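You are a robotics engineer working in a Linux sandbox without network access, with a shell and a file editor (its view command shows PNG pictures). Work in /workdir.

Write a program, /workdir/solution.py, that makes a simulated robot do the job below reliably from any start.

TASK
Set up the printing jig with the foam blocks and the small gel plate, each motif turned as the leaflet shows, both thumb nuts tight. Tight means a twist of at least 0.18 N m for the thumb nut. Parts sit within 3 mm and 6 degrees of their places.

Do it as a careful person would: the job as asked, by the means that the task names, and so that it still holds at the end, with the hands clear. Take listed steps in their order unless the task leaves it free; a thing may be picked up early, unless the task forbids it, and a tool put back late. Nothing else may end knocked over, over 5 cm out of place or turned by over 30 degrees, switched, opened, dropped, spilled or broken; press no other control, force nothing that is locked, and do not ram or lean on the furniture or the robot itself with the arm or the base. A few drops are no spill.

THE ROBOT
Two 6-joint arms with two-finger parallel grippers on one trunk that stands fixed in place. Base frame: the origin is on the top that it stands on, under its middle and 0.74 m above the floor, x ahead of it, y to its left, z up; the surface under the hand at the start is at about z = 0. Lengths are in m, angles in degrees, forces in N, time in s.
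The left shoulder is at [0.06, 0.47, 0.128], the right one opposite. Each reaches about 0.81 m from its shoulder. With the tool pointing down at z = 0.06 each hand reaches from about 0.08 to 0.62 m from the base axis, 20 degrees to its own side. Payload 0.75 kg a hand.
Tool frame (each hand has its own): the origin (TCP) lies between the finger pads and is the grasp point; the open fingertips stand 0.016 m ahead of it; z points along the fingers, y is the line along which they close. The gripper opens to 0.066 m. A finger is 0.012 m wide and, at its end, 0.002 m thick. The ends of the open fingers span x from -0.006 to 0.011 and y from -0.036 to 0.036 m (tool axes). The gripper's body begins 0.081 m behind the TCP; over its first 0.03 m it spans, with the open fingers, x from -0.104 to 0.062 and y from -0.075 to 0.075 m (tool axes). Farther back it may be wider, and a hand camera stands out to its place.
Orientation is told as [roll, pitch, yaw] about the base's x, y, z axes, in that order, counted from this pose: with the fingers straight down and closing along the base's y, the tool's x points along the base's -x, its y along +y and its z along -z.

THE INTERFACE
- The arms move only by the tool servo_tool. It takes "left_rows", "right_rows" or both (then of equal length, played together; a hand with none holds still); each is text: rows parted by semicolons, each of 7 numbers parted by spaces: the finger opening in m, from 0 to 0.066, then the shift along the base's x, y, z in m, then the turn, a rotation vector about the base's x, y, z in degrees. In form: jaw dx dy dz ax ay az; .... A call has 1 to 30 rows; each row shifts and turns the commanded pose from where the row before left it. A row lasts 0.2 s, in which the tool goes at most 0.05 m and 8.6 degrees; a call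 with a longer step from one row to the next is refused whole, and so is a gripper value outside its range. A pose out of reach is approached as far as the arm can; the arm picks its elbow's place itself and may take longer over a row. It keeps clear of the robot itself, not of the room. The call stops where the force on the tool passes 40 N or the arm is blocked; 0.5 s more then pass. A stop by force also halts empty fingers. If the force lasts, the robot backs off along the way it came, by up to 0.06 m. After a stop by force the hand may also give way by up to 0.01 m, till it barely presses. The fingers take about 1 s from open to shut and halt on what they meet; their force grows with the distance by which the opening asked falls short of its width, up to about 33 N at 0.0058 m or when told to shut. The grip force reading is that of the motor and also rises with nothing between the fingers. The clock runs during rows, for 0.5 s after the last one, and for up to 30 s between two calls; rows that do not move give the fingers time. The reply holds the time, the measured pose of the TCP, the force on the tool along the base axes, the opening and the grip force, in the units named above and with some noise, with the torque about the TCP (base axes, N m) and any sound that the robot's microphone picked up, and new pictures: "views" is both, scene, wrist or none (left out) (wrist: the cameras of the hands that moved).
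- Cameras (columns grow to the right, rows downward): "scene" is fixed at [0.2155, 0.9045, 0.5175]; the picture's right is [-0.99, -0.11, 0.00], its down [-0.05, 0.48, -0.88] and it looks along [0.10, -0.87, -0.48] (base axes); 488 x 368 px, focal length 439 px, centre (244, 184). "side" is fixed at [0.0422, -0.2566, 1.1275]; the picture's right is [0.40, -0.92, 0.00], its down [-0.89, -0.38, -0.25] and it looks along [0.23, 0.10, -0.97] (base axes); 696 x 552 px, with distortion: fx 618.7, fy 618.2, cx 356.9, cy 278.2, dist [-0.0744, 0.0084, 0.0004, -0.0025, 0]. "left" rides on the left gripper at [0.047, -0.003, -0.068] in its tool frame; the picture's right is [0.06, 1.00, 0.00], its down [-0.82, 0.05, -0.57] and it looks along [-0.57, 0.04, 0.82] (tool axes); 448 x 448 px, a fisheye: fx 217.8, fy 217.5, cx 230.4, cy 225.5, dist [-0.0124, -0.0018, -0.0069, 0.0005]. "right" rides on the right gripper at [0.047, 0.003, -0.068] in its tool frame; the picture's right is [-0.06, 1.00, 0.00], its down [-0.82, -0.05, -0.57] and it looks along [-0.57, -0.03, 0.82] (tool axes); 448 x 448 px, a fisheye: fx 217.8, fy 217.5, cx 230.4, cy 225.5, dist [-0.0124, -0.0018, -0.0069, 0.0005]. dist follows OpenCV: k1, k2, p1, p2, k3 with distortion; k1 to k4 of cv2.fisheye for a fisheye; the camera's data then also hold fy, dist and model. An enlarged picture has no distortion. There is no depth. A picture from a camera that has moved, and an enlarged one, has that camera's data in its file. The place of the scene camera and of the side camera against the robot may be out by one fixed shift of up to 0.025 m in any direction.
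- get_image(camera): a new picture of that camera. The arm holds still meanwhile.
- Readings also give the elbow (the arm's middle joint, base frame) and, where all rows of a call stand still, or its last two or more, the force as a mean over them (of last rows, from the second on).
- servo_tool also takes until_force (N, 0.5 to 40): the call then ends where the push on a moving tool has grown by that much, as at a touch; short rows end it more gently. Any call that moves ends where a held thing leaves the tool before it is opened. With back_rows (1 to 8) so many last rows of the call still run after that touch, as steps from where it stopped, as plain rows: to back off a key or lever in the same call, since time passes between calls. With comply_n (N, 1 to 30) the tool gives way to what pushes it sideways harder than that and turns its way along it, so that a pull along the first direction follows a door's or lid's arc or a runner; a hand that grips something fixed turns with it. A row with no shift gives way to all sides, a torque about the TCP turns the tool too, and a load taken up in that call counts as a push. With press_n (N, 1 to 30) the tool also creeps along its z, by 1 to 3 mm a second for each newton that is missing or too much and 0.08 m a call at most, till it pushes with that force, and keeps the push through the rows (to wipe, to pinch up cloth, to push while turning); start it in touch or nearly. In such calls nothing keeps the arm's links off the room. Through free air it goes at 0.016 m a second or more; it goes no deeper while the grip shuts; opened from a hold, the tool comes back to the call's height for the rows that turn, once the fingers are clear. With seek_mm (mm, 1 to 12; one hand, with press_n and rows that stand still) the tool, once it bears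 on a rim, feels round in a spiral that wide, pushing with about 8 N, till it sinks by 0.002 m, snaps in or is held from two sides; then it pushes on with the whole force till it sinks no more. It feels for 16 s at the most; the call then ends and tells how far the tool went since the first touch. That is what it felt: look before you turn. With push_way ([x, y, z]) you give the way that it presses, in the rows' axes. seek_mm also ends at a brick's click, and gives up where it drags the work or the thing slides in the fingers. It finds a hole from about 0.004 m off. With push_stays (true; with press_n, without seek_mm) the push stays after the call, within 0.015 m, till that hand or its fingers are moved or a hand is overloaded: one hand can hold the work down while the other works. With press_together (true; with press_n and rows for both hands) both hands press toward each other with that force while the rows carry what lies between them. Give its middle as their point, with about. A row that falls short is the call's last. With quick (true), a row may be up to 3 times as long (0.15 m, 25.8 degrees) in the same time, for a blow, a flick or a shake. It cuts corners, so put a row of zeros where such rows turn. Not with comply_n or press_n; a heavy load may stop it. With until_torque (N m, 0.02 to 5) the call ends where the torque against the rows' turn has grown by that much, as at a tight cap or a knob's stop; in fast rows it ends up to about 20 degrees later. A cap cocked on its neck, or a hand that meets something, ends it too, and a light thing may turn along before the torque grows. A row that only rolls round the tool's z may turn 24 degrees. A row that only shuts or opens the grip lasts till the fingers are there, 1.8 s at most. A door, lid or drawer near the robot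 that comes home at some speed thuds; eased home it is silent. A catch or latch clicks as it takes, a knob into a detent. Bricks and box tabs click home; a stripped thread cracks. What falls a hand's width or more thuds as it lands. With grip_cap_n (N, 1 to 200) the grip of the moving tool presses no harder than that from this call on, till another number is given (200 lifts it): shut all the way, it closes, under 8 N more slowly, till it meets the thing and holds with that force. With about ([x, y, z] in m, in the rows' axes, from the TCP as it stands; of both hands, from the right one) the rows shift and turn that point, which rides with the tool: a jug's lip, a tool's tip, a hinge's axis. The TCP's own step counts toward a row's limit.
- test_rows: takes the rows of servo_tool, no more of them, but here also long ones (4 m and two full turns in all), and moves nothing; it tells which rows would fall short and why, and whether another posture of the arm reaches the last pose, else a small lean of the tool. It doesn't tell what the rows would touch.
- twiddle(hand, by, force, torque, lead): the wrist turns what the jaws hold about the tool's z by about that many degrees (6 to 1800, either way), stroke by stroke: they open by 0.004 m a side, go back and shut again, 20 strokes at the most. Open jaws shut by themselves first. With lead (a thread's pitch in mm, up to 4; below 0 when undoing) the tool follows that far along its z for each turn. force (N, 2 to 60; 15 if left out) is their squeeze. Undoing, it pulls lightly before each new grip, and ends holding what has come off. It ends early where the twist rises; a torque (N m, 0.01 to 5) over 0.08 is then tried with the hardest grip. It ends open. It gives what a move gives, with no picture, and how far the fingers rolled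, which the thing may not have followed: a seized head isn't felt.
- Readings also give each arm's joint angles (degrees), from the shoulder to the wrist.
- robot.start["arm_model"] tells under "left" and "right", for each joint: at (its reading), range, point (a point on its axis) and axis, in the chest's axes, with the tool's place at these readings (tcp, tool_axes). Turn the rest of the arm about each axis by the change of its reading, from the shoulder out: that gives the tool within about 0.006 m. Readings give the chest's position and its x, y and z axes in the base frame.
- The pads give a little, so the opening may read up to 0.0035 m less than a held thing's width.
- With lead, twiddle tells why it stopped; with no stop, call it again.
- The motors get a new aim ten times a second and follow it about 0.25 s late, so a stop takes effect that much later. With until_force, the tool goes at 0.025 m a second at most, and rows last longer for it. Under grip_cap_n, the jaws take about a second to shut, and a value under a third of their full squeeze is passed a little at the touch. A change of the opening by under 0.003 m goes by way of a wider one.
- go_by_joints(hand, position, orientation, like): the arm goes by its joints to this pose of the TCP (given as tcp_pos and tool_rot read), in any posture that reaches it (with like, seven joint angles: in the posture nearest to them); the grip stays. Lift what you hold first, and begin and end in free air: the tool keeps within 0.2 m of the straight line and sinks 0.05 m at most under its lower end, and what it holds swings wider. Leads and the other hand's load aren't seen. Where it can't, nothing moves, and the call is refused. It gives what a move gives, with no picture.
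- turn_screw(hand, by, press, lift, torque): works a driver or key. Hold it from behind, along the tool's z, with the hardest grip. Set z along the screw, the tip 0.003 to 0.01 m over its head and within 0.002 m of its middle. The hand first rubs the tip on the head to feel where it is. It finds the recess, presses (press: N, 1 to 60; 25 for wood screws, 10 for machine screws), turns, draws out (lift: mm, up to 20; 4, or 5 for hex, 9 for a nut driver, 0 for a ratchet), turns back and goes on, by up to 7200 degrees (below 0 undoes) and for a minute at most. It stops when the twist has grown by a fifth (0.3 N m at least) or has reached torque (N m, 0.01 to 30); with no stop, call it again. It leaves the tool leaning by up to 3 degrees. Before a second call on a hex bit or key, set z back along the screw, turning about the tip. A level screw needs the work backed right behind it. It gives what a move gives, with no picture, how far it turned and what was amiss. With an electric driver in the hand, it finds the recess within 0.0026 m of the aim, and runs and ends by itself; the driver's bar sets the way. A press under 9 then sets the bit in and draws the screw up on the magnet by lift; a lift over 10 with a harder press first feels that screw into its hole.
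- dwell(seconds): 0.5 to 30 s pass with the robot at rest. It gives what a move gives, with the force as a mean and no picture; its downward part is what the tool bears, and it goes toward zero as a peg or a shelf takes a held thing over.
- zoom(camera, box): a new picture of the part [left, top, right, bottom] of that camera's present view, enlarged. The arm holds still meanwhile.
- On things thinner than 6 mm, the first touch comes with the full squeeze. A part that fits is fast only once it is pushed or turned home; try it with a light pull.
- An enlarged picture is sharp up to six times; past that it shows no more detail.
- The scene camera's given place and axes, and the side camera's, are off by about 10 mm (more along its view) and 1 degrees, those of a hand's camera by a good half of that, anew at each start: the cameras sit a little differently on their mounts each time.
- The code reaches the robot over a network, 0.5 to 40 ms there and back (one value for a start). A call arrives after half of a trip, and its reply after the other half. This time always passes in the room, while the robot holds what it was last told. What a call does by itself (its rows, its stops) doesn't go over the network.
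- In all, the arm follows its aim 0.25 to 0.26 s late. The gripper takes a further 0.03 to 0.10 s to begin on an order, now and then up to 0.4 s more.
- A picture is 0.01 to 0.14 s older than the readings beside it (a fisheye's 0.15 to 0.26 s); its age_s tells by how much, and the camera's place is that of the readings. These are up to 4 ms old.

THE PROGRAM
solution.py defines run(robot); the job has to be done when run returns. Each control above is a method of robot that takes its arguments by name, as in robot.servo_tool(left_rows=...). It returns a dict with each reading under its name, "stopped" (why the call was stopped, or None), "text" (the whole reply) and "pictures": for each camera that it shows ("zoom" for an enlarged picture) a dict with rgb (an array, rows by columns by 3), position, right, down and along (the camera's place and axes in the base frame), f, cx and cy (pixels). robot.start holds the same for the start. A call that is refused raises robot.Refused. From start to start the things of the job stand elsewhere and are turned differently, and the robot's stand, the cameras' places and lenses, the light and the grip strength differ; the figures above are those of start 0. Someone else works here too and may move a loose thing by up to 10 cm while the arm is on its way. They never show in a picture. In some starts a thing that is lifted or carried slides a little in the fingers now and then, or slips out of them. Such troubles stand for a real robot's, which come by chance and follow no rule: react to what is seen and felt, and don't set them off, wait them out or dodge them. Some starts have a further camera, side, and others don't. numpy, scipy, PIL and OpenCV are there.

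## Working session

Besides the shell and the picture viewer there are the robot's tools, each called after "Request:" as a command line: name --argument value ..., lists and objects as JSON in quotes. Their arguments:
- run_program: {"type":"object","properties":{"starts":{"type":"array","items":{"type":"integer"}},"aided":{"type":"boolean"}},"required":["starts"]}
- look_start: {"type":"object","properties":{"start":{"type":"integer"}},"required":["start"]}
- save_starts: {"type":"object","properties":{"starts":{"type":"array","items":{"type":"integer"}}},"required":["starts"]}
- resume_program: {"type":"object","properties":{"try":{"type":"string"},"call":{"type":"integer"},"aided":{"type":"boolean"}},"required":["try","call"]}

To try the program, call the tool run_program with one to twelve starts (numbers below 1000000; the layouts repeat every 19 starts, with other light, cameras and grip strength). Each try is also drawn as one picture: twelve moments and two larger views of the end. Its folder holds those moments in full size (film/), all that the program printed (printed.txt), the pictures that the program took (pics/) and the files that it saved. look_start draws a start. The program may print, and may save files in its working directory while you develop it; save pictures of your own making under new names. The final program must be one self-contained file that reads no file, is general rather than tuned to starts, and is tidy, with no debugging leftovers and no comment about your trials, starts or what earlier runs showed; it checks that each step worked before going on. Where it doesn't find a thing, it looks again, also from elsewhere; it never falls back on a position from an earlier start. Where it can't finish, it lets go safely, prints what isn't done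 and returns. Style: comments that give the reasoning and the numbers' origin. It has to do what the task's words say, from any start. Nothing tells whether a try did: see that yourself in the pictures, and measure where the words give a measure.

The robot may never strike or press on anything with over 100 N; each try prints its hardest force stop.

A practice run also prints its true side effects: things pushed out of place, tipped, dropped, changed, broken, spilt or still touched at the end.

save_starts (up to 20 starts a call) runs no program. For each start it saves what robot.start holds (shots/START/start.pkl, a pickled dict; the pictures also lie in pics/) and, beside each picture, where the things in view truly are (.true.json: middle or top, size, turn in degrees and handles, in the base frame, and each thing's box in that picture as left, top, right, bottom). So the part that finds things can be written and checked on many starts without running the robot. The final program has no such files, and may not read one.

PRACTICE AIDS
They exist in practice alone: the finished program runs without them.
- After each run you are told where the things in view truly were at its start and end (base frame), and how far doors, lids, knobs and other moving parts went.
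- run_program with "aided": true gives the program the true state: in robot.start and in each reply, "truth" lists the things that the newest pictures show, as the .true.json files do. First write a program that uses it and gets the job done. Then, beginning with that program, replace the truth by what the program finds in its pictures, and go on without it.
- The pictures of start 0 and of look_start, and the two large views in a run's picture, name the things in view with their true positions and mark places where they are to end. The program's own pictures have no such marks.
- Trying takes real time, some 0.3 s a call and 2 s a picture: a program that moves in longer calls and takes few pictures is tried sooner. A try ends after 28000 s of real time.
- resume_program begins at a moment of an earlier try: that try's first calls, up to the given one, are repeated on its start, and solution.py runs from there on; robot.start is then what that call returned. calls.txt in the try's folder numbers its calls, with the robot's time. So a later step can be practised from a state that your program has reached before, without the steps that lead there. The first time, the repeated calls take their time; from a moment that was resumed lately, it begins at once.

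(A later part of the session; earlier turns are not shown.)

```bash
cd /workdir && cat src/30_vision.py src/40_arm.py
```

```text
# ---------------------------------------------------------------- seeing

# The parts' colours as chroma (see View): measured against the white board, so that light and cast drop out.
COLOURS = {
    'heart': (.13, -.13, 0), 'tree': (-.12, .16, -.05), 'house': (.16, .08, -.23), 'fish': (-.19, -.03, .22),
    'moon': (-.02, -.12, .15), 'boat': (.24, -.03, -.21), 'wood': (.07, 0, -.07), 'frame': (.18, -.09, -.09),
    'brass': (.14, .04, -.18),
}
GREEN = np.float32([0, 1, 0.14]) / 0.018  # 1 on the gel plate; 0 on the board and on the bluish table

# Corners of one finger in the tool frame, y counted outward from its pad (mm, from the hand's own pictures).
FINGER = np.array([(8.8, 1.7, 13.7), (19, 24.9, -38.4), (8.4, -0.3, 13.2), (-0.9, -0.2, 13.9), (-26.8, 7, -56),
                   (24.4, 25.8, -44.5), (24.3, 26.3, -57.7), (-18.7, 7.7, -72.5), (20.1, 5, -41.6)]) * MM
CARRIAGE = np.array([(x, y, z) for x in (-24, 25) for y in (14, 75) for z in (-41, -75)]) * MM


def both_fingers(P, opening):
    return [(P + (0, opening / 2, 0)) * (1, side, 1) for side in (-1, 1)]


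class Fingers:
    """The three edges of each finger that always stand out against the background, as a shape to be fitted."""
    cues = [('black', 1)]

    def __init__(self, opening):
        rows = []
        for corners, side in zip(both_fingers(FINGER, opening), (-1, 1)):
            for a, b, shares, out in ((0, 1, np.linspace(.04, .85, 20), (0, side, 0)),
                                      (2, 3, np.linspace(.2, .8, 6), (0, -side, 1)),
                                      (3, 4, np.linspace(.04, .9, 20), (0, -side, 0))):
                line = corners[b] - corners[a]
                rows += [np.r_[corners[a] + s * line, unit(line), out] for s in shares]
        self.lines = np.split(np.array(rows), 3, axis=1)

    def edges(self, eye):
        return (*self.lines, np.zeros(len(self.lines[0]), int))


class View:
    """One picture of a hand's camera, whose pose is eye. white is the board's colour in that camera."""

    def __init__(self, picture, eye, white):
        self.rgb, self.eye = picture['rgb'], eye
        self.focal = np.array([picture['f'], picture.get('fy', picture['f'])])
        self.centre = np.array([picture['cx'], picture['cy']]) - 0.5  # OpenCV counts from the first pixel's middle
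        self.fisheye = picture['dist'] if picture.get('model') == 'fisheye' else None
        self.clear = np.zeros(self.rgb.shape[:2], np.uint8)
        self.clear[3:-3, 3:-3] = 1
        if self.fisheye is not None:  # outside the lens's circle it is black, and the gripper's body fills its foot
            down, across = (np.indices(self.clear.shape).T - self.centre[::-1]).T / self.focal[0]
            self.clear[(np.hypot(across, down) > 1.02) | (down > 0.68)] = 0
        # The square root evens out the contrast of edges between light and shade.
        self.tone = cv2.GaussianBlur(np.sqrt(self.rgb.astype(np.float32) / 255), (0, 0), 0.6)
        balanced = self.tone ** 2 / np.float32(white)
        balanced /= max(np.percentile(balanced.min(2)[self.clear > 0], 90), 0.05)
        self.light = balanced.mean(2)
        self.chroma = (balanced - self.light[..., None]) / (3 * self.light[..., None] + 0.15)
        self.cues = {}

    def project(self, P):
        """The pixels of points given in the camera's frame."""
        xy, z = P[..., :2], P[..., 2:]
        if self.fisheye is None:
            return self.focal * xy / np.maximum(z, MM) + self.centre
        r = np.linalg.norm(xy, axis=-1, keepdims=True) + 1e-12
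        angle = np.minimum(np.arctan2(r, z), 1.45)  # the lens's polynomial holds no farther
        return self.focal * xy / r * angle * np.polyval([*self.fisheye[::-1], 1], angle ** 2) + self.centre

    def pixels(self, P):
        return self.project(apply(inv(self.eye), P))

    @staticmethod
    def sample(image, uv, how=cv2.INTER_CUBIC):
        return cv2.remap(image, np.clip(uv, -9, 9999).astype(np.float32), None, how)

    def shows(self, uv):
        column, row = np.moveaxis(np.clip(np.round(uv), 0, np.array(self.clear.shape[::-1]) - 1).astype(int), -1, 0)
        return self.clear[row, column] > 0

    def cover(self, corners, margin):
        """Leave out the part of the picture that a convex body with these corners takes up."""
        between = np.linspace(corners[:, None], corners[None], 6).reshape(-1, 3)
        hull = cv2.convexHull(np.clip(self.pixels(between), -5000, 5000).round().astype(np.int32))
        cv2.fillConvexPoly(self.clear, hull, 0)
        cv2.polylines(self.clear, [hull], True, 0, 2 * margin + 1)

    def cue(self, name):
        """A picture that is about 1 greater on a thing of this colour than on the board."""
        if name not in self.cues:
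            if name in COLOURS:
                colour = np.float32(COLOURS[name])
                self.cues[name] = self.chroma @ (colour / (colour @ colour))
            elif name == 'gel':
                self.cues[name] = 0.5 * self.chroma @ GREEN + self.cue('dark')
            elif name == 'black':  # blind to edges between things that are both lighter than the gripper
                self.cues[name] = -2 * np.minimum(self.tone.max(2), 0.6)
            else:
                self.cues[name] = -2 * self.tone.mean(2)
        return self.cues[name]

    def edges_near(self, shape, T, reach, others):
        """For each point on the edges that the shape at T would show: how it moves across its edge in the
        picture with a small twist of the shape, and the places and weights of the picture's edges within reach."""
        to_camera = inv(self.eye) @ T
        P, D, out, owner = shape.edges(inv(to_camera)[:3, 3])
        keep = self.shows(self.project(apply(to_camera, P)))
        for other, place in others:
            if keep.any():
                keep[keep] = ~other.hides(apply(inv(place) @ T, P[keep]), (inv(place) @ self.eye)[:3, 3], MM)
        steps = np.arange(-reach - 1, reach + 1.01, 0.5)
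        if not keep.any():
            return np.zeros((0, 6)), np.zeros((0, len(steps) - 4)), np.zeros((0, len(steps) - 4))
        P, D, out, owner = P[keep], D[keep], out[keep], owner[keep]
        uv = self.project(apply(to_camera, P))
        slope = np.stack([self.project(apply(to_camera, P + 1e-5 * e)) - uv for e in np.eye(3)], 2) / 1e-5
        along = unit(np.einsum('nij,nj->ni', slope, D))
        normal = along[:, ::-1] * (-1, 1)
        normal *= np.where(np.einsum('ni,nij,nj->n', normal, slope, out) < 0, -1, 1)[:, None]
        pull = np.einsum('ni,nij->nj', normal, slope)
        line = uv[:, None] + steps[:, None] * normal[:, None]
        profile = sum(self.sample(self.tone, line + k * along[:, None]) for k in (-1.2, 0, 1.2)) / 3
        rise = np.linalg.norm(profile[:, 2:] - profile[:, :-2], axis=2)
        before, here, after = rise[:, :-2], rise[:, 1:-1], rise[:, 2:]
        places = steps[2:-2] + 0.5 * np.clip(0.5 * (before - after) / (before - 2 * here + after - 1e-9), -1, 1)
        weights = ((here > before) & (here >= after) & (here > 0.012)) * np.minimum(here / 0.06, 1)
        weights *= self.shows(line[:, 2:-2])
        for i, (name, sense) in enumerate(shape.cues):
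            mine = owner == i
            if name and mine.any():
                cue = sum(self.sample(self.cue(name), line[mine] + k * along[mine, None], cv2.INTER_LINEAR)
                          for k in (-1.2, 1.2)) / 2
                weights[mine] *= np.clip(sense * (cue[:, :-4] - cue[:, 4:]) / 0.15, 0.03, 1)
        return np.c_[np.cross(P, pull), pull], places, weights


class Fit:
    """A shape's pose, with the number of its edge points in view and the share of them that the picture bears out."""

    def __init__(self, T, seen, share):
        self.T, self.seen, self.share = T, seen, share
        self.support = seen * share


def spread(tilt, turn, sideways, height):
    """How far a pose may be off (degrees and mm), as standard deviations of a twist."""
    return np.array([tilt * DEG, tilt * DEG, turn * DEG, sideways * MM, sideways * MM, height * MM])


def fit(view, shape, expected, doubt, width, others=(), start=None):
    """Move a shape from where it is expected till its edges lie on the picture's.

    Each edge point is drawn to the picture's edges within about width pixels; that width then narrows."""
    T = expected if start is None else start
    for width in [width * 0.6 ** k for k in range(9) if width * 0.6 ** k > 0.8] + [0.7, 0.6]:
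        J, places, weights = view.edges_near(shape, T, np.ceil(3 * width), others)
        moved, x = untwist(inv(expected) @ T), np.zeros(6)
        noise = max(2 * width, 1.5) ** 2  # neighbouring points err alike, so each counts for less than it seems
        for _ in range(4):
            near = weights * np.exp(-0.5 * ((places - (J @ x)[:, None]) / width) ** 2)
            total = near.sum(1)
            trust = total / (total + 0.15) / noise
            aim = (near * places).sum(1) / (total + 1e-9)
            x = np.linalg.solve(J.T @ (J * trust[:, None]) + np.diag(doubt ** -2.0),
                                J.T @ (trust * aim) - moved / doubt ** 2)
        T = T @ twist(x)
    return Fit(T, len(J), (total / (total + 0.15)).mean() if len(J) else 0.0)


def fit_around(view, shape, expected, doubt, width, others=(), tries=8):
    """The best of several fits that start scattered by the doubt, as one alone may stick on wrong edges."""
    scatter = np.random.RandomState(0).randn(tries, 6) * doubt * 0.7
    scatter[0] = 0
    return max((fit(view, shape, expected, doubt, width, others, expected @ twist(x)) for x in scatter),
               key=lambda f: f.support)


def likeness(view, name):
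    """A picture that runs from -1 to 1 with how much each pixel looks like a thing of this colour."""
    if name not in COLOURS:  # the dark parts and the gel have little colour
        measure = cv2.blur(view.chroma @ GREEN, (3, 3)) / 0.3 - 1.6 if name == 'gel' else (0.52 - view.light) / 0.1
        return np.clip(np.minimum(measure, (0.1 - np.linalg.norm(view.chroma, axis=2)) / 0.02), -1, 1)
    colour = np.float32(COLOURS[name])
    along = view.cue(name)
    aside = np.linalg.norm(view.chroma - along[..., None] * colour, axis=2) / np.linalg.norm(colour)
    return np.clip(np.minimum((along - 0.5) / 0.2, (0.4 * along - aside) / 0.12), -1, 1)


def ground_grid(area, z, cell):
    x, y = np.meshgrid(np.arange(area[0], area[1], cell), np.arange(area[2], area[3], cell))
    return np.stack([x, y, np.full_like(x, z)], -1)


def match(view, evidence, marks, area, z, cell, yaws, count):
    """Flat poses at height z, with scores up to 1, where the evidence, seen from above, agrees with a pattern.

    marks are the pattern's outlines (mm), each with the evidence due in it; later ones cover earlier ones."""
    radius = int(max(np.linalg.norm(outline, axis=1).max() for outline, _ in marks) * MM / cell) + 1
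    ground = ground_grid(np.add(area, np.array([-1, 1, -1, 1]) * radius * cell), z, cell)
    above = view.sample((evidence * view.clear).astype(np.float32), view.pixels(ground), cv2.INTER_LINEAR)
    # Seen at a flatter angle than 30 degrees, a thing's sides hide its form.
    above *= np.linalg.norm(ground - view.eye[:3, 3], axis=2) < 2 * (view.eye[2, 3] - z)
    patterns = []
    for yaw in yaws:
        pattern = np.zeros((2 * radius + 1,) * 2, np.float32)
        for outline, due in marks:
            corners = np.array(outline) @ rz(yaw)[:2, :2].T * MM / cell + radius
            cv2.fillPoly(pattern, [np.round(corners * 16).astype(np.int32)], due, shift=4)
        # Both signs weigh the same, so that an even patch scores nothing.
        patterns.append(pattern / 2 / np.where(pattern > 0, pattern[pattern > 0].sum(), -pattern[pattern < 0].sum()))
    # Only the places with enough of the colour around them are worth turning the pattern on.
    amount = cv2.boxFilter((above > 0).astype(np.float32), -1, (2 * radius,) * 2, normalize=False)
    worth = amount[radius:-radius, radius:-radius] > 0.35 * (patterns[0] > 0).sum()
    found = []
    for left, top, wide, high, _ in cv2.connectedComponentsWithStats(worth.astype(np.uint8))[2][1:]:
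        patch = above[top:top + high + 2 * radius, left:left + wide + 2 * radius]
        scores = np.array([cv2.matchTemplate(patch, pattern, cv2.TM_CCORR) for pattern in patterns])
        best, turn = scores.max(0), scores.argmax(0)
        for _ in range(count):
            row, column = np.unravel_index(best.argmax(), best.shape)
            found.append((best[row, column], pose(rz(yaws[turn[row, column]]),
                                                  ground[top + row + radius, left + column + radius])))
            cv2.circle(best, (int(column), int(row)), max(3, radius * 2 // 3), -1, -1)
    return sorted(found, key=lambda f: -f[0])[:count]


# ---------------------------------------------------------------- the arms
# Link lengths and joint ranges are those of robot.start['arm_model']. Angles are counted as the right arm reads them.

SHOULDER = {'left': np.array([0.06, 0.47, 0.128]), 'right': np.array([0.06, -0.47, 0.128])}
UPPER_ARM, FOREARM, HAND = np.array([0.0596, 0, 0.3]), 0.3, 0.2
LOWEST = np.array([-170, -99, 24, -170, 5, -168]) * DEG  # short of the stops, the straight elbow and wrist
HIGHEST = np.array([170, 66, 172, 170, 122, 168]) * DEG
DOWN = np.diag([-1.0, 1, -1])  # the tool's axes when it points down, at no yaw
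OPEN = 0.066
# Where the cameras are meant to sit on the hands.
MOUNT = {'left': twist(np.r_[np.array([-28.09, -26.42, 83.55]) * DEG, np.array([47.04, -2.83, -68.5]) * MM]),
         'right': twist(np.r_[np.array([-26.88, -28.5, 90.13]) * DEG, np.array([47.07, 2.8, -68.45]) * MM])}


def chain(hand, q):
    """The elbow's place and the tool's pose at these joint angles."""
    R = rz(q[0]) @ ry(q[1])
    elbow = SHOULDER[hand] + R @ UPPER_ARM
    R = R @ ry(q[2])
    wrist = elbow + FOREARM * R[:, 2]
    R = R @ rz(q[3]) @ ry(q[4]) @ rz(q[5])
    return elbow, pose(R, wrist + HAND * R[:, 2])


def tool_at(hand, q):
    return chain(hand, q)[1]


def joints_at(hand, T):
    """The joint angles, elbow up, for a tool pose; for one out of reach the elbow is straight."""
    wrist = T[:3, 3] - HAND * T[:3, 2] - SHOULDER[hand]
    upper = np.linalg.norm(UPPER_ARM)
    kink = np.arctan2(UPPER_ARM[0], UPPER_ARM[2])
    bend = np.arccos(np.clip((wrist @ wrist - upper ** 2 - FOREARM ** 2) / (2 * upper * FOREARM), -1, 1))
    swing = np.arctan2(wrist[1], wrist[0])
    lean = (np.arctan2(np.hypot(wrist[0], wrist[1]), wrist[2])
            - np.arctan2(FOREARM * np.sin(bend), upper + FOREARM * np.cos(bend)))
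    M = (rz(swing) @ ry(lean + bend)).T @ T[:3, :3]
    return np.array([swing, lean - kink, bend + kink, np.arctan2(M[1, 2], M[0, 2]),
                     np.arccos(np.clip(M[2, 2], -1, 1)), np.arctan2(M[2, 1], -M[2, 0])])


def sag_and_play(hand, q):
    """By how much each joint hangs beyond its command, and by how much friction makes it trail.

    Both were fitted to the readings of free moves; they grow with the torque of the arm's weight."""
    def energy(q):
        elbow, T = chain(hand, q)
        return 9.81 * (0.775 * elbow[2] + 0.375 * apply(T, (0, 0, -HAND))[2] + 0.9 * apply(T, (-0.01, 0, -0.12))[2])
    level = energy(q)
    weight = np.array([0] + [(level - energy(q + 1e-5 * e)) / 1e-5 for e in np.eye(6)[1:5]] + [0])
    sag = weight * (0, 0.14, 0, 0.7, 0.5, 0) + (0, 0, 0.53, 0, 0, 0)
    play = np.array([0.28, 0.16 + 0.08 * abs(weight[1]), 0.33, 0.1, 0.08, 0.26])
    return sag * DEG, play * DEG


def way_between(A, B, long_way=False):
    """The way from one tool pose to another, as a function of its share. The TCP goes straight, and the
    tool turns about the vertical, so that a thing that is level in the hand at both ends stays level."""
    x, y, z, w = Rotation.from_matrix(B[:3, :3] @ A[:3, :3].T).as_quat()
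    turn = wrap(2 * np.arctan2(z, w))
    if long_way:
        turn -= np.copysign(2 * np.pi, turn)
    lean = np.r_[rotvec(rz(-turn) @ B[:3, :3] @ A[:3, :3].T), 0, 0, 0]

    def at(s):
        return pose(rz(s * turn) @ twist(s * lean)[:3, :3] @ A[:3, :3], A[:3, 3] + s * (B[:3, 3] - A[:3, 3]))
    return at, np.linalg.norm(B[:3, 3] - A[:3, 3]), np.hypot(turn, np.linalg.norm(lean))


def told_eye(picture):
    """The camera's pose as the readings have it; this dates the arm's pose to the picture."""
    axes = np.array([picture['right'], picture['down'], picture['along']]).T
    return pose(Rotation.from_matrix(axes).as_matrix(), picture['position'])


class Arm:
    """One arm with its camera. Poses are true ones: the joints' and the camera's errors are taken out."""

    def __init__(self, robot, hand):
        self.robot, self.hand = robot, hand
        self.offsets, self.mount, self.white = np.zeros(6), MOUNT[hand], np.ones(3)
        self.note(robot.start)
        self.told_mount = inv(self.tool) @ told_eye(robot.start['pictures'][hand])
        # Rows are steps of a commanded pose that is never told; it is estimated, and corrected after each free move.
        self.command = tool_at(hand, self.q - sag_and_play(hand, self.q)[0])
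        self.side, self.unsure = np.zeros(6), True
        self.jaw = float(np.clip(self.width, 0, OPEN))

    def note(self, reply):
        R = Rotation.from_euler('xyz', reply[self.hand + '_tool_rot'], degrees=True).as_matrix() @ DOWN
        self.q = joints_at(self.hand, pose(R, reply[self.hand + '_tcp_pos']))
        self.width = reply[self.hand + '_grip_width']
        return reply

    @property
    def tool(self):
        return tool_at(self.hand, self.q + self.offsets)

    def reaches(self, T):
        q = joints_at(self.hand, T) - self.offsets
        return bool((q > LOWEST).all() and (q < HIGHEST).all())

    def way(self, A, B, pace=30 * MM):
        """Poses, one a row, that ease from A to B within the joints' ranges; None if there are none."""
        for long_way in (False, True):
            at, length, angle = way_between(A, B, long_way)
            # A row may turn 8.6 degrees; the eased middle is a quarter faster than the mean.
            rows = int(np.ceil(1.25 * max(length / pace, angle / (6 * DEG))))
            speed = np.minimum(np.minimum(np.arange(1, rows + 1), np.arange(rows, 0, -1)), max(1, rows // 5))
            poses = [at(s) for s in np.cumsum(speed) / max(speed.sum(), 1)] or [B]
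            q = np.array([joints_at(self.hand, T) - self.offsets for T in [A] + poses])
            low, high = np.minimum(LOWEST, q[0] - DEG), np.maximum(HIGHEST, q[0] + DEG)
            if (q > low).all() and (q < high).all() and np.abs(np.diff(q, axis=0)).max() < 30 * DEG:
                return poses
        return None

    def vantages(self, point, distance, roll, lean, tilt):
        """Poses in reach whose camera has the point in the clear part of its picture, that far beyond the TCP.

        The tool is rolled, leans sideways, and tilts outward by as near to tilt as it can (all in degrees)."""
        outward = np.arctan2(*(point - SHOULDER[self.hand])[1::-1])
        for angle in sorted(range(-40, 70, 5), key=lambda a: abs(a - tilt)):
            R = rz(outward) @ ry(-angle * DEG) @ rx(lean * DEG) @ DOWN @ rz(roll * DEG)
            T = pose(R, point - R @ (0.015, 0, distance))
            if self.reaches(T) and joints_at(self.hand, T)[2] > LOWEST[2] + 10 * DEG:
                yield T

    def play(self, commands, jaws, **options):
        """Send commanded poses and finger openings as rows. Tells whether they all ran."""
        rows = []
        for T, jaw in zip(commands, jaws):
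            step = np.r_[T[:3, 3] - self.command[:3, 3], rotvec(T[:3, :3] @ self.command[:3, :3].T) / DEG]
            parts = int(max(np.linalg.norm(step[:3]) / 0.049, np.linalg.norm(step[3:]) / 8.5)) + 1
            rows += [' '.join(f'{v:.5f}' for v in np.r_[jaw, step / parts])] * parts
            self.command, self.jaw = T, jaw
        for first in range(0, len(rows), 30):
            reply = self.note(self.robot.servo_tool(**{self.hand + '_rows': '; '.join(rows[first:first + 30])}, **options))
            log('rows', self.hand, len(rows), self.command, self.tool, self.width, reply['stopped'])  #DBG
            if reply['stopped']:
                self.lost_track()
                return False
        return True

    def lost_track(self):
        """After the robot has moved the command by itself, begin again from where the arm stands."""
        self.command = tool_at(self.hand, self.q - sag_and_play(self.hand, self.q)[0])
        self.side, self.unsure = np.zeros(6), True

    def follow(self, poses, jaw=None, free=True, rest=1):
        """Lead the tool through the poses. Each joint's command leads by its play, the way it is to move.

        free says that the hand touches nothing at the end, so what it misses by is an error of the command."""
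        commands, q = [], self.q
        for T in poses:
            before, q = q, joints_at(self.hand, T) - self.offsets
            self.side = np.clip(self.side + (q - before) / (0.1 * DEG), -1, 1)
            sag, play = sag_and_play(self.hand, q)
            commands.append(tool_at(self.hand, q - sag + play * self.side))
        commands += commands[-1:] * rest
        if not self.play(commands, [self.jaw if jaw is None else jaw] * len(commands)):
            return False
        if free:
            # Most of a miss is the arm's tremor of about 0.8 mm, which passes; so only a part is taken as error.
            gain = 0.9 if self.unsure else 0.4
            self.command = tool_at(self.hand, joints_at(self.hand, self.command) + gain * (self.q - q))
            self.unsure = False
        return True

    def go(self, *stops, pace=30 * MM, **options):
        """Go straight from stop to stop."""
        poses = []
        for A, B in zip((self.tool,) + stops, stops):
            way = self.way(A, B, pace)
            if way is None:
                raise Setback(f'the {self.hand} arm has no way to {np.round(B[:3, 3], 3)}')
            poses += way
        return self.follow(poses, **options)

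    def settle(self, T, within, point=(0, 0, 0), tries=4):
        """Repeat the aim till a point that rides with the tool is that close to its place."""
        for _ in range(tries):
            if np.linalg.norm(apply(self.tool, point) - apply(T, point)) < within:
                break
            self.follow([T])

    def grip(self, jaw, **options):
        self.play([self.command] * 2, [jaw] * 2, **options)

    def view(self, picture):
        view = View(picture, self.tool @ self.mount, self.white)
        for part in both_fingers(FINGER, self.width) + both_fingers(CARRIAGE, self.width):
            view.cover(apply(self.tool, part), 2)
        return view

    def look(self):
        picture = self.picture = self.robot.get_image(camera=self.hand)['pictures'][self.hand]
        q0 = self.q  #DBG
        self.q = joints_at(self.hand, told_eye(picture) @ inv(self.told_mount))
        log('drift', untwist(inv(tool_at(self.hand, q0)) @ tool_at(self.hand, self.q)))  #DBG
        log('picture', self.hand, picture, self.q, self.width, self.offsets, self.mount, self.white)  #DBG
        return self.view(picture)

    def find_mount(self, picture):
        """Find where the camera sits on the hand, from where the fingers show in its picture."""
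        view = View(picture, np.eye(4), self.white)
        found = fit_around(view, Fingers(self.width), inv(MOUNT[self.hand]), spread(1, 1, 6, 6), 8, tries=16)
        self.mount = inv(found.T)
        return found.share
```

```bash
cd /workdir && cat src/50_parts.py src/55_calib.py src/60_scene.py src/65_plan.py
```

```text
# ---------------------------------------------------------------- finding the parts

WORK_AREA = (0.03, 0.64, -0.66, 0.62)  # where on the table the things may lie


def halo(outline, inner, outer):
    """Marks for match: nothing of the colour in a ring round the outline. The gap is for the sides that show."""
    outline = np.array(outline, float)
    half = np.abs(outline).max(0)
    return [(outline * (1 + outer / half), -1), (outline * (1 + inner / half), 0), (outline, 1)]


class Part:
    """A loose thing. T is its last known pose, or None. It looks the same after a turn by period; turns
    are those that a rough look can't tell apart; a fit must be borne out by the share good of its edges."""

    def __init__(self, name, shape, colour, marks, cell, period, turns=(0,), good=0.6, outline=None):
        self.name, self.shape, self.colour, self.marks, self.cell = name, shape, colour, marks, cell * MM
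        self.period, self.turns, self.good, self.outline = period * DEG, turns, good, outline
        self.size = np.linalg.norm(marks[2][0], axis=1).max() * MM
        self.hull, self.T = shape.points(15 * MM), None

    def candidates(self, view, area, ground, count):
        """Flat poses on that ground where the picture has a patch of this part's colour and form."""
        steps = max(1, round(self.period * self.size / (2 * self.cell)))
        found = match(view, likeness(view, self.colour), self.marks, area, ground - self.shape.low[2], self.cell,
                      np.arange(steps) * self.period / steps, count)
        return [T for score, T in found if score > 0.25]

    def refine(self, view, T, doubt, others, tries=3):
        width = np.clip(doubt[3] * view.focal[0] / np.linalg.norm(T[:3, 3] - view.eye[:3, 3]), 1.5, 9)
        return fit_around(view, self.shape, T, doubt, width, others, tries)

    def believes(self, found):
        """Enough of the part must be in view, and enough of that borne out."""
        return found.share > self.good and found.seen > 0.4 * len(self.shape.edges(np.array([0.05, 0.05, 0.2]))[0])

    def search(self, view, area, others, grounds=(BOARD_Z,), doubt=spread(5, 4, 4, 4), count=2):
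        """All fits that are to be believed in an area, the best first."""
        fits = []
        for T in [T for ground in grounds for T in self.candidates(view, area, ground, count)]:
            if self.outline:
                T = fit_around(view, self.outline, T, doubt, 8, others, 4).T
            fits.append(max((self.refine(view, T @ pose(rz(turn * DEG)), spread(2, 1, 2, 3) if self.outline else doubt,
                                         others) for turn in self.turns), key=lambda f: f.support))
            log('search', self.name, fits[-1].T, fits[-1].seen, fits[-1].share)  #DBG
        return sorted(filter(self.believes, fits), key=lambda f: -f.support)


def make_parts():
    plate = halo(rectangle(-110, 110, -91, 91), 6, 25)
    windows = [(rectangle(*(np.array(w) + (5, -5, 5, -5))), -1) for w in WINDOWS]
    parts = [Part('jig', JIG, 'wood', plate, 6, 180, (0, 180), 0.62, JIG_OUTLINE),
             Part('frame', FRAME, 'frame', plate + windows, 5, 360, (0,), 0.55, FRAME_OUTLINE),
             Part('bar', BAR, 'dark', halo(rectangle(-8, 8, -59, 59), 12, 24), 2.5, 180),
             Part('gel', GEL, 'gel', halo(rectangle(-28, 28, -60, 60), 9, 22), 3, 180, good=0.45)]
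    parts += [Part(name, BLOCKS[name], name, halo(rectangle(-20, 20, -20, 20), 2, 9) + [(m, -1) for m in MOTIFS[name]],
                   1.5, 360, (0, 90, 180, 270)) for name in BLOCKS]
    parts += [Part(name, NUT, 'dark', halo(circle(0, 0, 12), 8, 16), 2, 0, good=0.45) for name in ('nut', 'other nut')]
    return {part.name: part for part in parts}


def board_colour(view):
    """Seen from above, most of the work area is the white board or the grey table."""
    uv = view.pixels(ground_grid((0.2, 0.47, -0.42, 0.42), BOARD_Z, 0.01))
    colours = view.sample(view.rgb, uv, cv2.INTER_LINEAR)[view.shows(uv)].astype(float) + 1
    return np.median(colours / colours.mean(1, keepdims=True), 0)


def find_board(views):
    """The middle of the board (0.54 by 0.92 m), from the step in brightness at its near and side edges."""
    cell, area = 2 * MM, (0.1, 0.46, -0.58, 0.58)
    ground = ground_grid(area, BOARD_Z, cell)
    steps = np.zeros((2,) + ground.shape[:2])
    for view in views:
        uv = view.pixels(ground)
        light = np.log(view.sample(view.light, uv, cv2.INTER_LINEAR) + 0.05)
        plain = view.shows(uv) & (light > -0.9)
        plain &= np.linalg.norm(view.sample(view.chroma, uv, cv2.INTER_LINEAR), axis=2) < 0.06
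        for k, axis in enumerate((1, 0)):
            both = np.roll(plain, 3, axis) & np.roll(plain, -3, axis)
            steps[k] += both * np.clip(np.roll(light, -3, axis) - np.roll(light, 3, axis), -0.15, 0.15)
    span = round(0.92 / cell)
    near, sides = steps[0].sum(0)[5:85], steps[1].sum(1)[5:-5]
    return np.array([area[0] + (5 + near.argmax()) * cell + 0.27,
                     area[2] + (5 + (sides[:-span] - sides[span:]).argmax()) * cell + 0.46])


def fixtures(board):
    """What stands fixed, as shapes with poses: the robot's pole and feet; and, placed from the board's middle,
    the walls on the right and behind, the two rails for the frame, and the leaflet on its stand."""
    robot = Shape([], [(-50, 50, -50, 50, 0, 70), (-25, 25, -25, 25, 0, 1100)]
                  + [(60 - r, 60 + r, y - r, y + r, 0, top) for y in (-470, 470) for r, top in ((98, 25), (55, 100))])
    walls = Shape([], [(-900, 400, -800, -600, 0, 900), (277, 400, -800, 900, 0, 900)])
    rails = Shape([], [(-172, 0, y - 6, y + 6, 0, 14) for y in (-144, -358)])
    leaflet = Shape([], [(0, 20, -210, 210, 0, 330)])
    return [(robot, np.eye(4)), (walls, shift(*board)), (rails, shift(*board)),
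            (leaflet, shift(*board) @ pose(ry(36 * DEG), (0.052, 0, BOARD_Z)))]


# ---------------------------------------------------------------- calibration
# The joints' readings are off by a degree or so each, which puts the fingers some degrees and millimetres
# from where they are read. Pictures of the jig from several sides tell those errors.

# Roll, lean and tilt of the tool (degrees) and its distance from the jig: they move every joint of the wrist.
CALIBRATION_VIEWS = ((0, 0, 0, 0.20), (75, 15, 0, 0.16), (150, -5, 10, 0.17), (20, -20, 25, 0.14),
                     (-70, -15, 0, 0.16), (-150, 10, 10, 0.17), (-20, 20, 0, 0.15))


def solve_errors(arms, mounts, sightings, jig):
    """Set the arms' errors from sightings (arm, joint angles, the jig's pose in the camera's frame).

    Returns the jig's pose and each sighting's misfit in mm."""
    def unpack(x):
        errors = {arm: (y[:6] * DEG, twist(np.r_[y[6:9] * DEG, y[9:] * MM]) @ mounts[arm])
                  for arm, y in zip(arms, x[4:].reshape(-1, 12))}
        return flat(jig[0, 3] + x[0] * MM, jig[1, 3] + x[1] * MM, JIG_Z + x[2] * MM, yaw_of(jig) + x[3] * DEG), errors

    def misfits(x):
        place, errors = unpack(x)
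        rows = [untwist(inv(place) @ tool_at(arm.hand, q + errors[arm][0]) @ errors[arm][1] @ seen)
                for arm, q, seen in sightings]
        return np.array(rows) * np.repeat([3 / DEG, 1 / MM], 3)  # a degree counts as 3 mm

    likely = np.r_[50, 50, 0.3, 20, np.tile([0.7, 0.7, 0.7, 2, 2, 2] + [0.3] * 3 + [1.0] * 3, len(arms))]
    x = least_squares(lambda x: np.r_[misfits(x).ravel(), 0.5 * x / likely], np.zeros(len(likely)),
                      loss='soft_l1', f_scale=1.0).x
    place, errors = unpack(x)
    for arm in arms:
        arm.offsets, arm.mount = errors[arm]
    log('calibration', x, misfits(x))  #DBG
    return place, np.linalg.norm(misfits(x), axis=1)


# ---------------------------------------------------------------- the scene

TIP = np.array([3.5, 0, 15]) * MM  # the middle of the fingers' ends, in the tool frame


def finger_points():
    """Points over the lower part of a finger. It is 2 mm thick at its end and flares outward by 24 degrees."""
    return np.array([(x, y, 15 - up) for up in (0, 4, 8, 14, 22, 32, 45)
                     for x in np.linspace(-2 - 0.37 * up, 9.5 + 0.2 * up, 4) for y in (0.1 * up, 2.2 + 0.44 * up)]) * MM


FINGER_POINTS = finger_points()
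# The fingers' carriages, the camera, the gripper's body and the wrist, each with 6 mm to spare.
HAND_POINTS = np.vstack([grid(np.array(box) * MM + (-6 * MM, 6 * MM), 30 * MM) for box in (
    ((-26, 25), (-60, 60), (-75, -41)), ((30, 72), (-22, 22), (-90, -60)),
    ((-104, 62), (-75, 75), (-111, -81)), ((-40, 40), (-40, 40), (-240, -130)))])


class Scene:
    """What is known of where things are."""

    def __init__(self):
        self.parts = make_parts()
        self.jig = self.parts['jig']
        self.fitted = []  # the parts that sit in the jig
        self.set_board((0.42, 0.0))

    def set_board(self, middle):
        self.board, self.fixed = np.array(middle), fixtures(middle)

    def others(self, *but):
        return self.fixed + [(p.shape, p.T) for p in self.parts.values() if p.T is not None and p not in but]

    def ground(self, P):
        return BOARD_Z * (np.abs(P[..., :2] - self.board) < (0.27, 0.46)).all(-1)

    def room_beside(self, P, *but):
        """How far, up to 25 mm, the points stay from everything on the table."""
        least = 25 * MM
        for shape, T in self.others(*but):
            local = apply(inv(T), P)
            near = ((local > shape.low - 25 * MM) & (local < shape.high + 25 * MM)).all(1)
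            if near.any():
                least = min(least, shape.distance(local[near]).min())
        return least

    def room(self, P, *but):
        return min((P[:, 2] - self.ground(P)).min(), self.room_beside(P, *but))

    def arm_room(self, arm, T, opening, *but):
        """The room that an arm has at a tool pose. Near its shoulder, its upper arm leans back toward the wall."""
        q = joints_at(arm.hand, T)
        upper_end = SHOULDER[arm.hand] + rz(q[0]) @ ry(q[1]) @ (0, 0, UPPER_ARM[2])
        points = [apply(T, np.vstack(both_fingers(FINGER_POINTS, opening) + [HAND_POINTS])), upper_end - (0, 0.055, 0)]
        return self.room(np.vstack(points), *but)

    def put(self, part, T):
        """Note a part's pose; what sits in the jig goes along with it."""
        if part is self.jig and part.T is not None:
            for other in self.fitted:
                other.T = T @ inv(part.T) @ other.T
        part.T = T

    def shown(self, view, part):
        """The share of a part that the picture should show where the part is thought to be."""
        P = part.shape.edges((inv(part.T) @ view.eye)[:3, 3])[0]
        return len(view.edges_near(part.shape, part.T, 1, self.others(part))[0]) / len(P)

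    def locate(self, view, part, doubt=spread(4, 3, 3, 3)):
        """Find a part where it was, or as far off as somebody may have moved it. Tells whether it is found."""
        others = self.others(part)
        found = part.refine(view, part.T, doubt, others)
        if not (part.believes(found) and found.share > part.good + 0.12):
            x, y = part.T[:2, 3]
            found = max(filter(part.believes, [found] + part.search(view, (x - .13, x + .13, y - .13, y + .13), others)),
                        key=lambda f: f.share, default=None)
        log('locate', part.name, part.T, found and (found.T, found.seen, found.share))  #DBG
        if found:
            self.put(part, found.T)
        return found is not None

    def review(self, view, part):
        """Make sure that nothing else has come to lie near a part, or has gone from there."""
        x, y = part.T[:2, 3]
        for other in self.parts.values():
            if other is part or other in self.fitted:
                continue
            if other.T is not None and np.linalg.norm(other.T[:2, 3] - (x, y)) < part.size + other.size + 0.03:
                if self.shown(view, other) > 0.5:
                    self.locate(view, other)
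            elif other.T is None or np.linalg.norm(other.T[:2, 3] - (x, y)) < part.size + other.size + 0.14:
                if other.T is None or not other.believes(other.refine(view, other.T, spread(4, 3, 3, 3),
                                                                      self.others(other), 1)):
                    r = part.size + other.size + 0.02
                    for found in other.search(view, (x - r, x + r, y - r, y + r), self.others(other), count=1):
                        say('review found', other.name, found.T[:3, 3], found.share)  #DBG
                        self.put(other, found.T)


# ---------------------------------------------------------------- choosing grasps

class Handling:
    """How a part is gripped: at a point of its top (mm), with the fingers' ends one of depths below it, across its
    width, with the hand turned by one of turns (at 0 the fingers close along the part's y)."""

    def __init__(self, width, depths, turns, point=(0, 0, 0), force=18):
        self.width, self.depths, self.turns, self.force = width * MM, depths, turns, force
        self.point = np.array(point) * MM


# A seated block stands 11 mm out of its pocket. Beside a neighbour it is held by its top 6 mm and let drop that far.
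HANDLING = {name: Handling(40, (13, 9.5, 6), (0, 90, 180, 270)) for name in BLOCKS}
HANDLING['bar'] = Handling(16, (13, 6), (90, 270))
HANDLING['gel'] = Handling(56, (9, 5), (90, 270))
HANDLING['frame'] = Handling(14, (14,), (0, 180), (0, 70, 18), force=33)
HANDLING['nut'] = HANDLING['other nut'] = Handling(25, (7,), range(0, 360, 30))

HOVER = 32 * MM  # how far over a grasp the hand stops to look


def raised(T, height):
    return shift(z=height) @ T


class Grasp:
    """The tool's pose G in a part's frame. The hand may pitch about the line along which the fingers close."""

    def __init__(self, arm, handling, turn, pitch, depth):
        R = rz(turn * DEG) @ DOWN @ ry(pitch * DEG)
        sunk = (depth - 4 * abs(np.sin(pitch * DEG))) * MM  # pitched, one corner of each finger goes deeper
        self.arm, self.G, self.width = arm, pose(R, handling.point - sunk * UP - R @ TIP), handling.width
        self.cost = 0.12 * abs(pitch) + 0.5 * (handling.depths[0] - depth)
        self.label = (arm.hand, turn, pitch, depth)  #DBG

    def strain(self, T):
        """The cost of working at this pose of the part, which grows as the arm stretches; inf if out of reach."""
        tool = T @ self.G
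        if not (self.arm.reaches(tool) and self.arm.reaches(raised(tool, HOVER + 5 * MM))):
            return np.inf
        q = joints_at(self.arm.hand, raised(tool, HOVER)) / DEG
        return 0.15 * max(0, 45 - q[2]) + 0.2 * max(0, abs(q[5]) - 155)

    def taking(self, scene, part, T):
        """The cost of gripping the part at T, and the opening to come with."""
        cost = self.strain(T)
        for gap in (7, 4.5, 2.5) if cost < np.inf else ():
            opening = min(self.width + 2 * gap * MM, OPEN)
            room = min(scene.arm_room(self.arm, raised(T @ self.G, h), opening, part) for h in (0, 10 * MM, HOVER))
            if room > 1.5 * MM:
                return cost + (7 - gap) + max(0, 4 - room / MM), opening
        return np.inf, None

    def leaving(self, scene, part, T):
        """The cost of leaving the part at T, and the height from which it must be let drop."""
        cost = self.strain(T)
        for drop in np.arange(0, 7.6, 1.5) * MM if cost < np.inf else ():
            if scene.arm_room(self.arm, raised(T @ self.G, drop), self.width + 4 * MM, part) > 0.5 * MM:
                return cost + drop / MM, drop
        return np.inf, None


def all_grasps(arms, part):
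    handling = HANDLING[part.name]
    return [Grasp(arm, handling, turn, pitch, depth) for arm in arms for turn in handling.turns
            for pitch in (0, -10, 10, -20, 20, -30, 30) for depth in handling.depths]


def alike(part, T):
    """The poses in which the part looks as it does at T."""
    return [T @ pose(rz(turn)) for turn in np.arange(0, 2 * np.pi - 0.01, part.period or 30 * DEG)]


def free_spots(scene, part, near):
    """Level poses with room all round, where both arms reach; those closest to near come first."""
    spots = []
    points = part.shape.points()
    for x, y in ground_grid((0.1, 0.5, -0.25, 0.3), 0, 0.02)[..., :2].reshape(-1, 2):
        for yaw in np.arange(0, part.period or 1, 45 * DEG):
            P = apply(flat(x, y, 0, yaw), points * (1.2, 1.2, 1))
            ground = scene.ground(P)
            if ground.min() == ground.max():  # not across the board's edge
                spots.append(flat(x, y, ground[0] - part.shape.low[2], yaw))
    spots.sort(key=lambda T: np.linalg.norm(T[:2, 3] - near))
    lowest = points[points[:, 2] < part.shape.low[2] + MM]
    return (T for T in spots if scene.room_beside(apply(T, lowest), part) > 18 * MM)


def plan(scene, arms, part, goal):
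    """The grasp and the pose to bring the part to: the goal if one grasp does, else a spot to change hands at."""
    grasps = all_grasps(arms, part)
    taking = {g: g.cost + g.taking(scene, part, part.T)[0] for g in grasps}
    endings = [(g.leaving(scene, part, T)[0], g, T) for g in grasps for T in alike(part, goal)]
    cost, grasp, T = min(((taking[g] + cost, g, T) for cost, g, T in endings), key=lambda e: e[0])
    if cost < np.inf:
        say('plan', part.name, grasp.label, cost)  #DBG
        return grasp, T, True
    firsts = sorted((g for g in grasps if taking[g] < np.inf), key=taking.get)
    seconds = sorted({g: g.cost + cost for cost, g, _ in endings if cost < np.inf}.items(), key=lambda e: e[1])
    options = []
    for spot in free_spots(scene, part, goal[:2, 3]) if firsts and seconds else ():
        first = min(firsts, key=lambda g: taking[g] + g.strain(spot))
        second, cost = min(seconds, key=lambda e: e[1] + e[0].strain(spot))
        cost += taking[first] + first.leaving(scene, part, spot)[0] + second.taking(scene, part, spot)[0]
        if cost < np.inf:
            options.append((cost, first, spot))
            if len(options) == 40:
                break
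    if not options:
        raise Setback(f'no grasp brings the {part.name} to its place')
    cost, grasp, spot = min(options, key=lambda e: e[0])
    say('plan relay', part.name, grasp.label, cost, spot[:3, 3] / MM)  #DBG
    return grasp, spot, False
```

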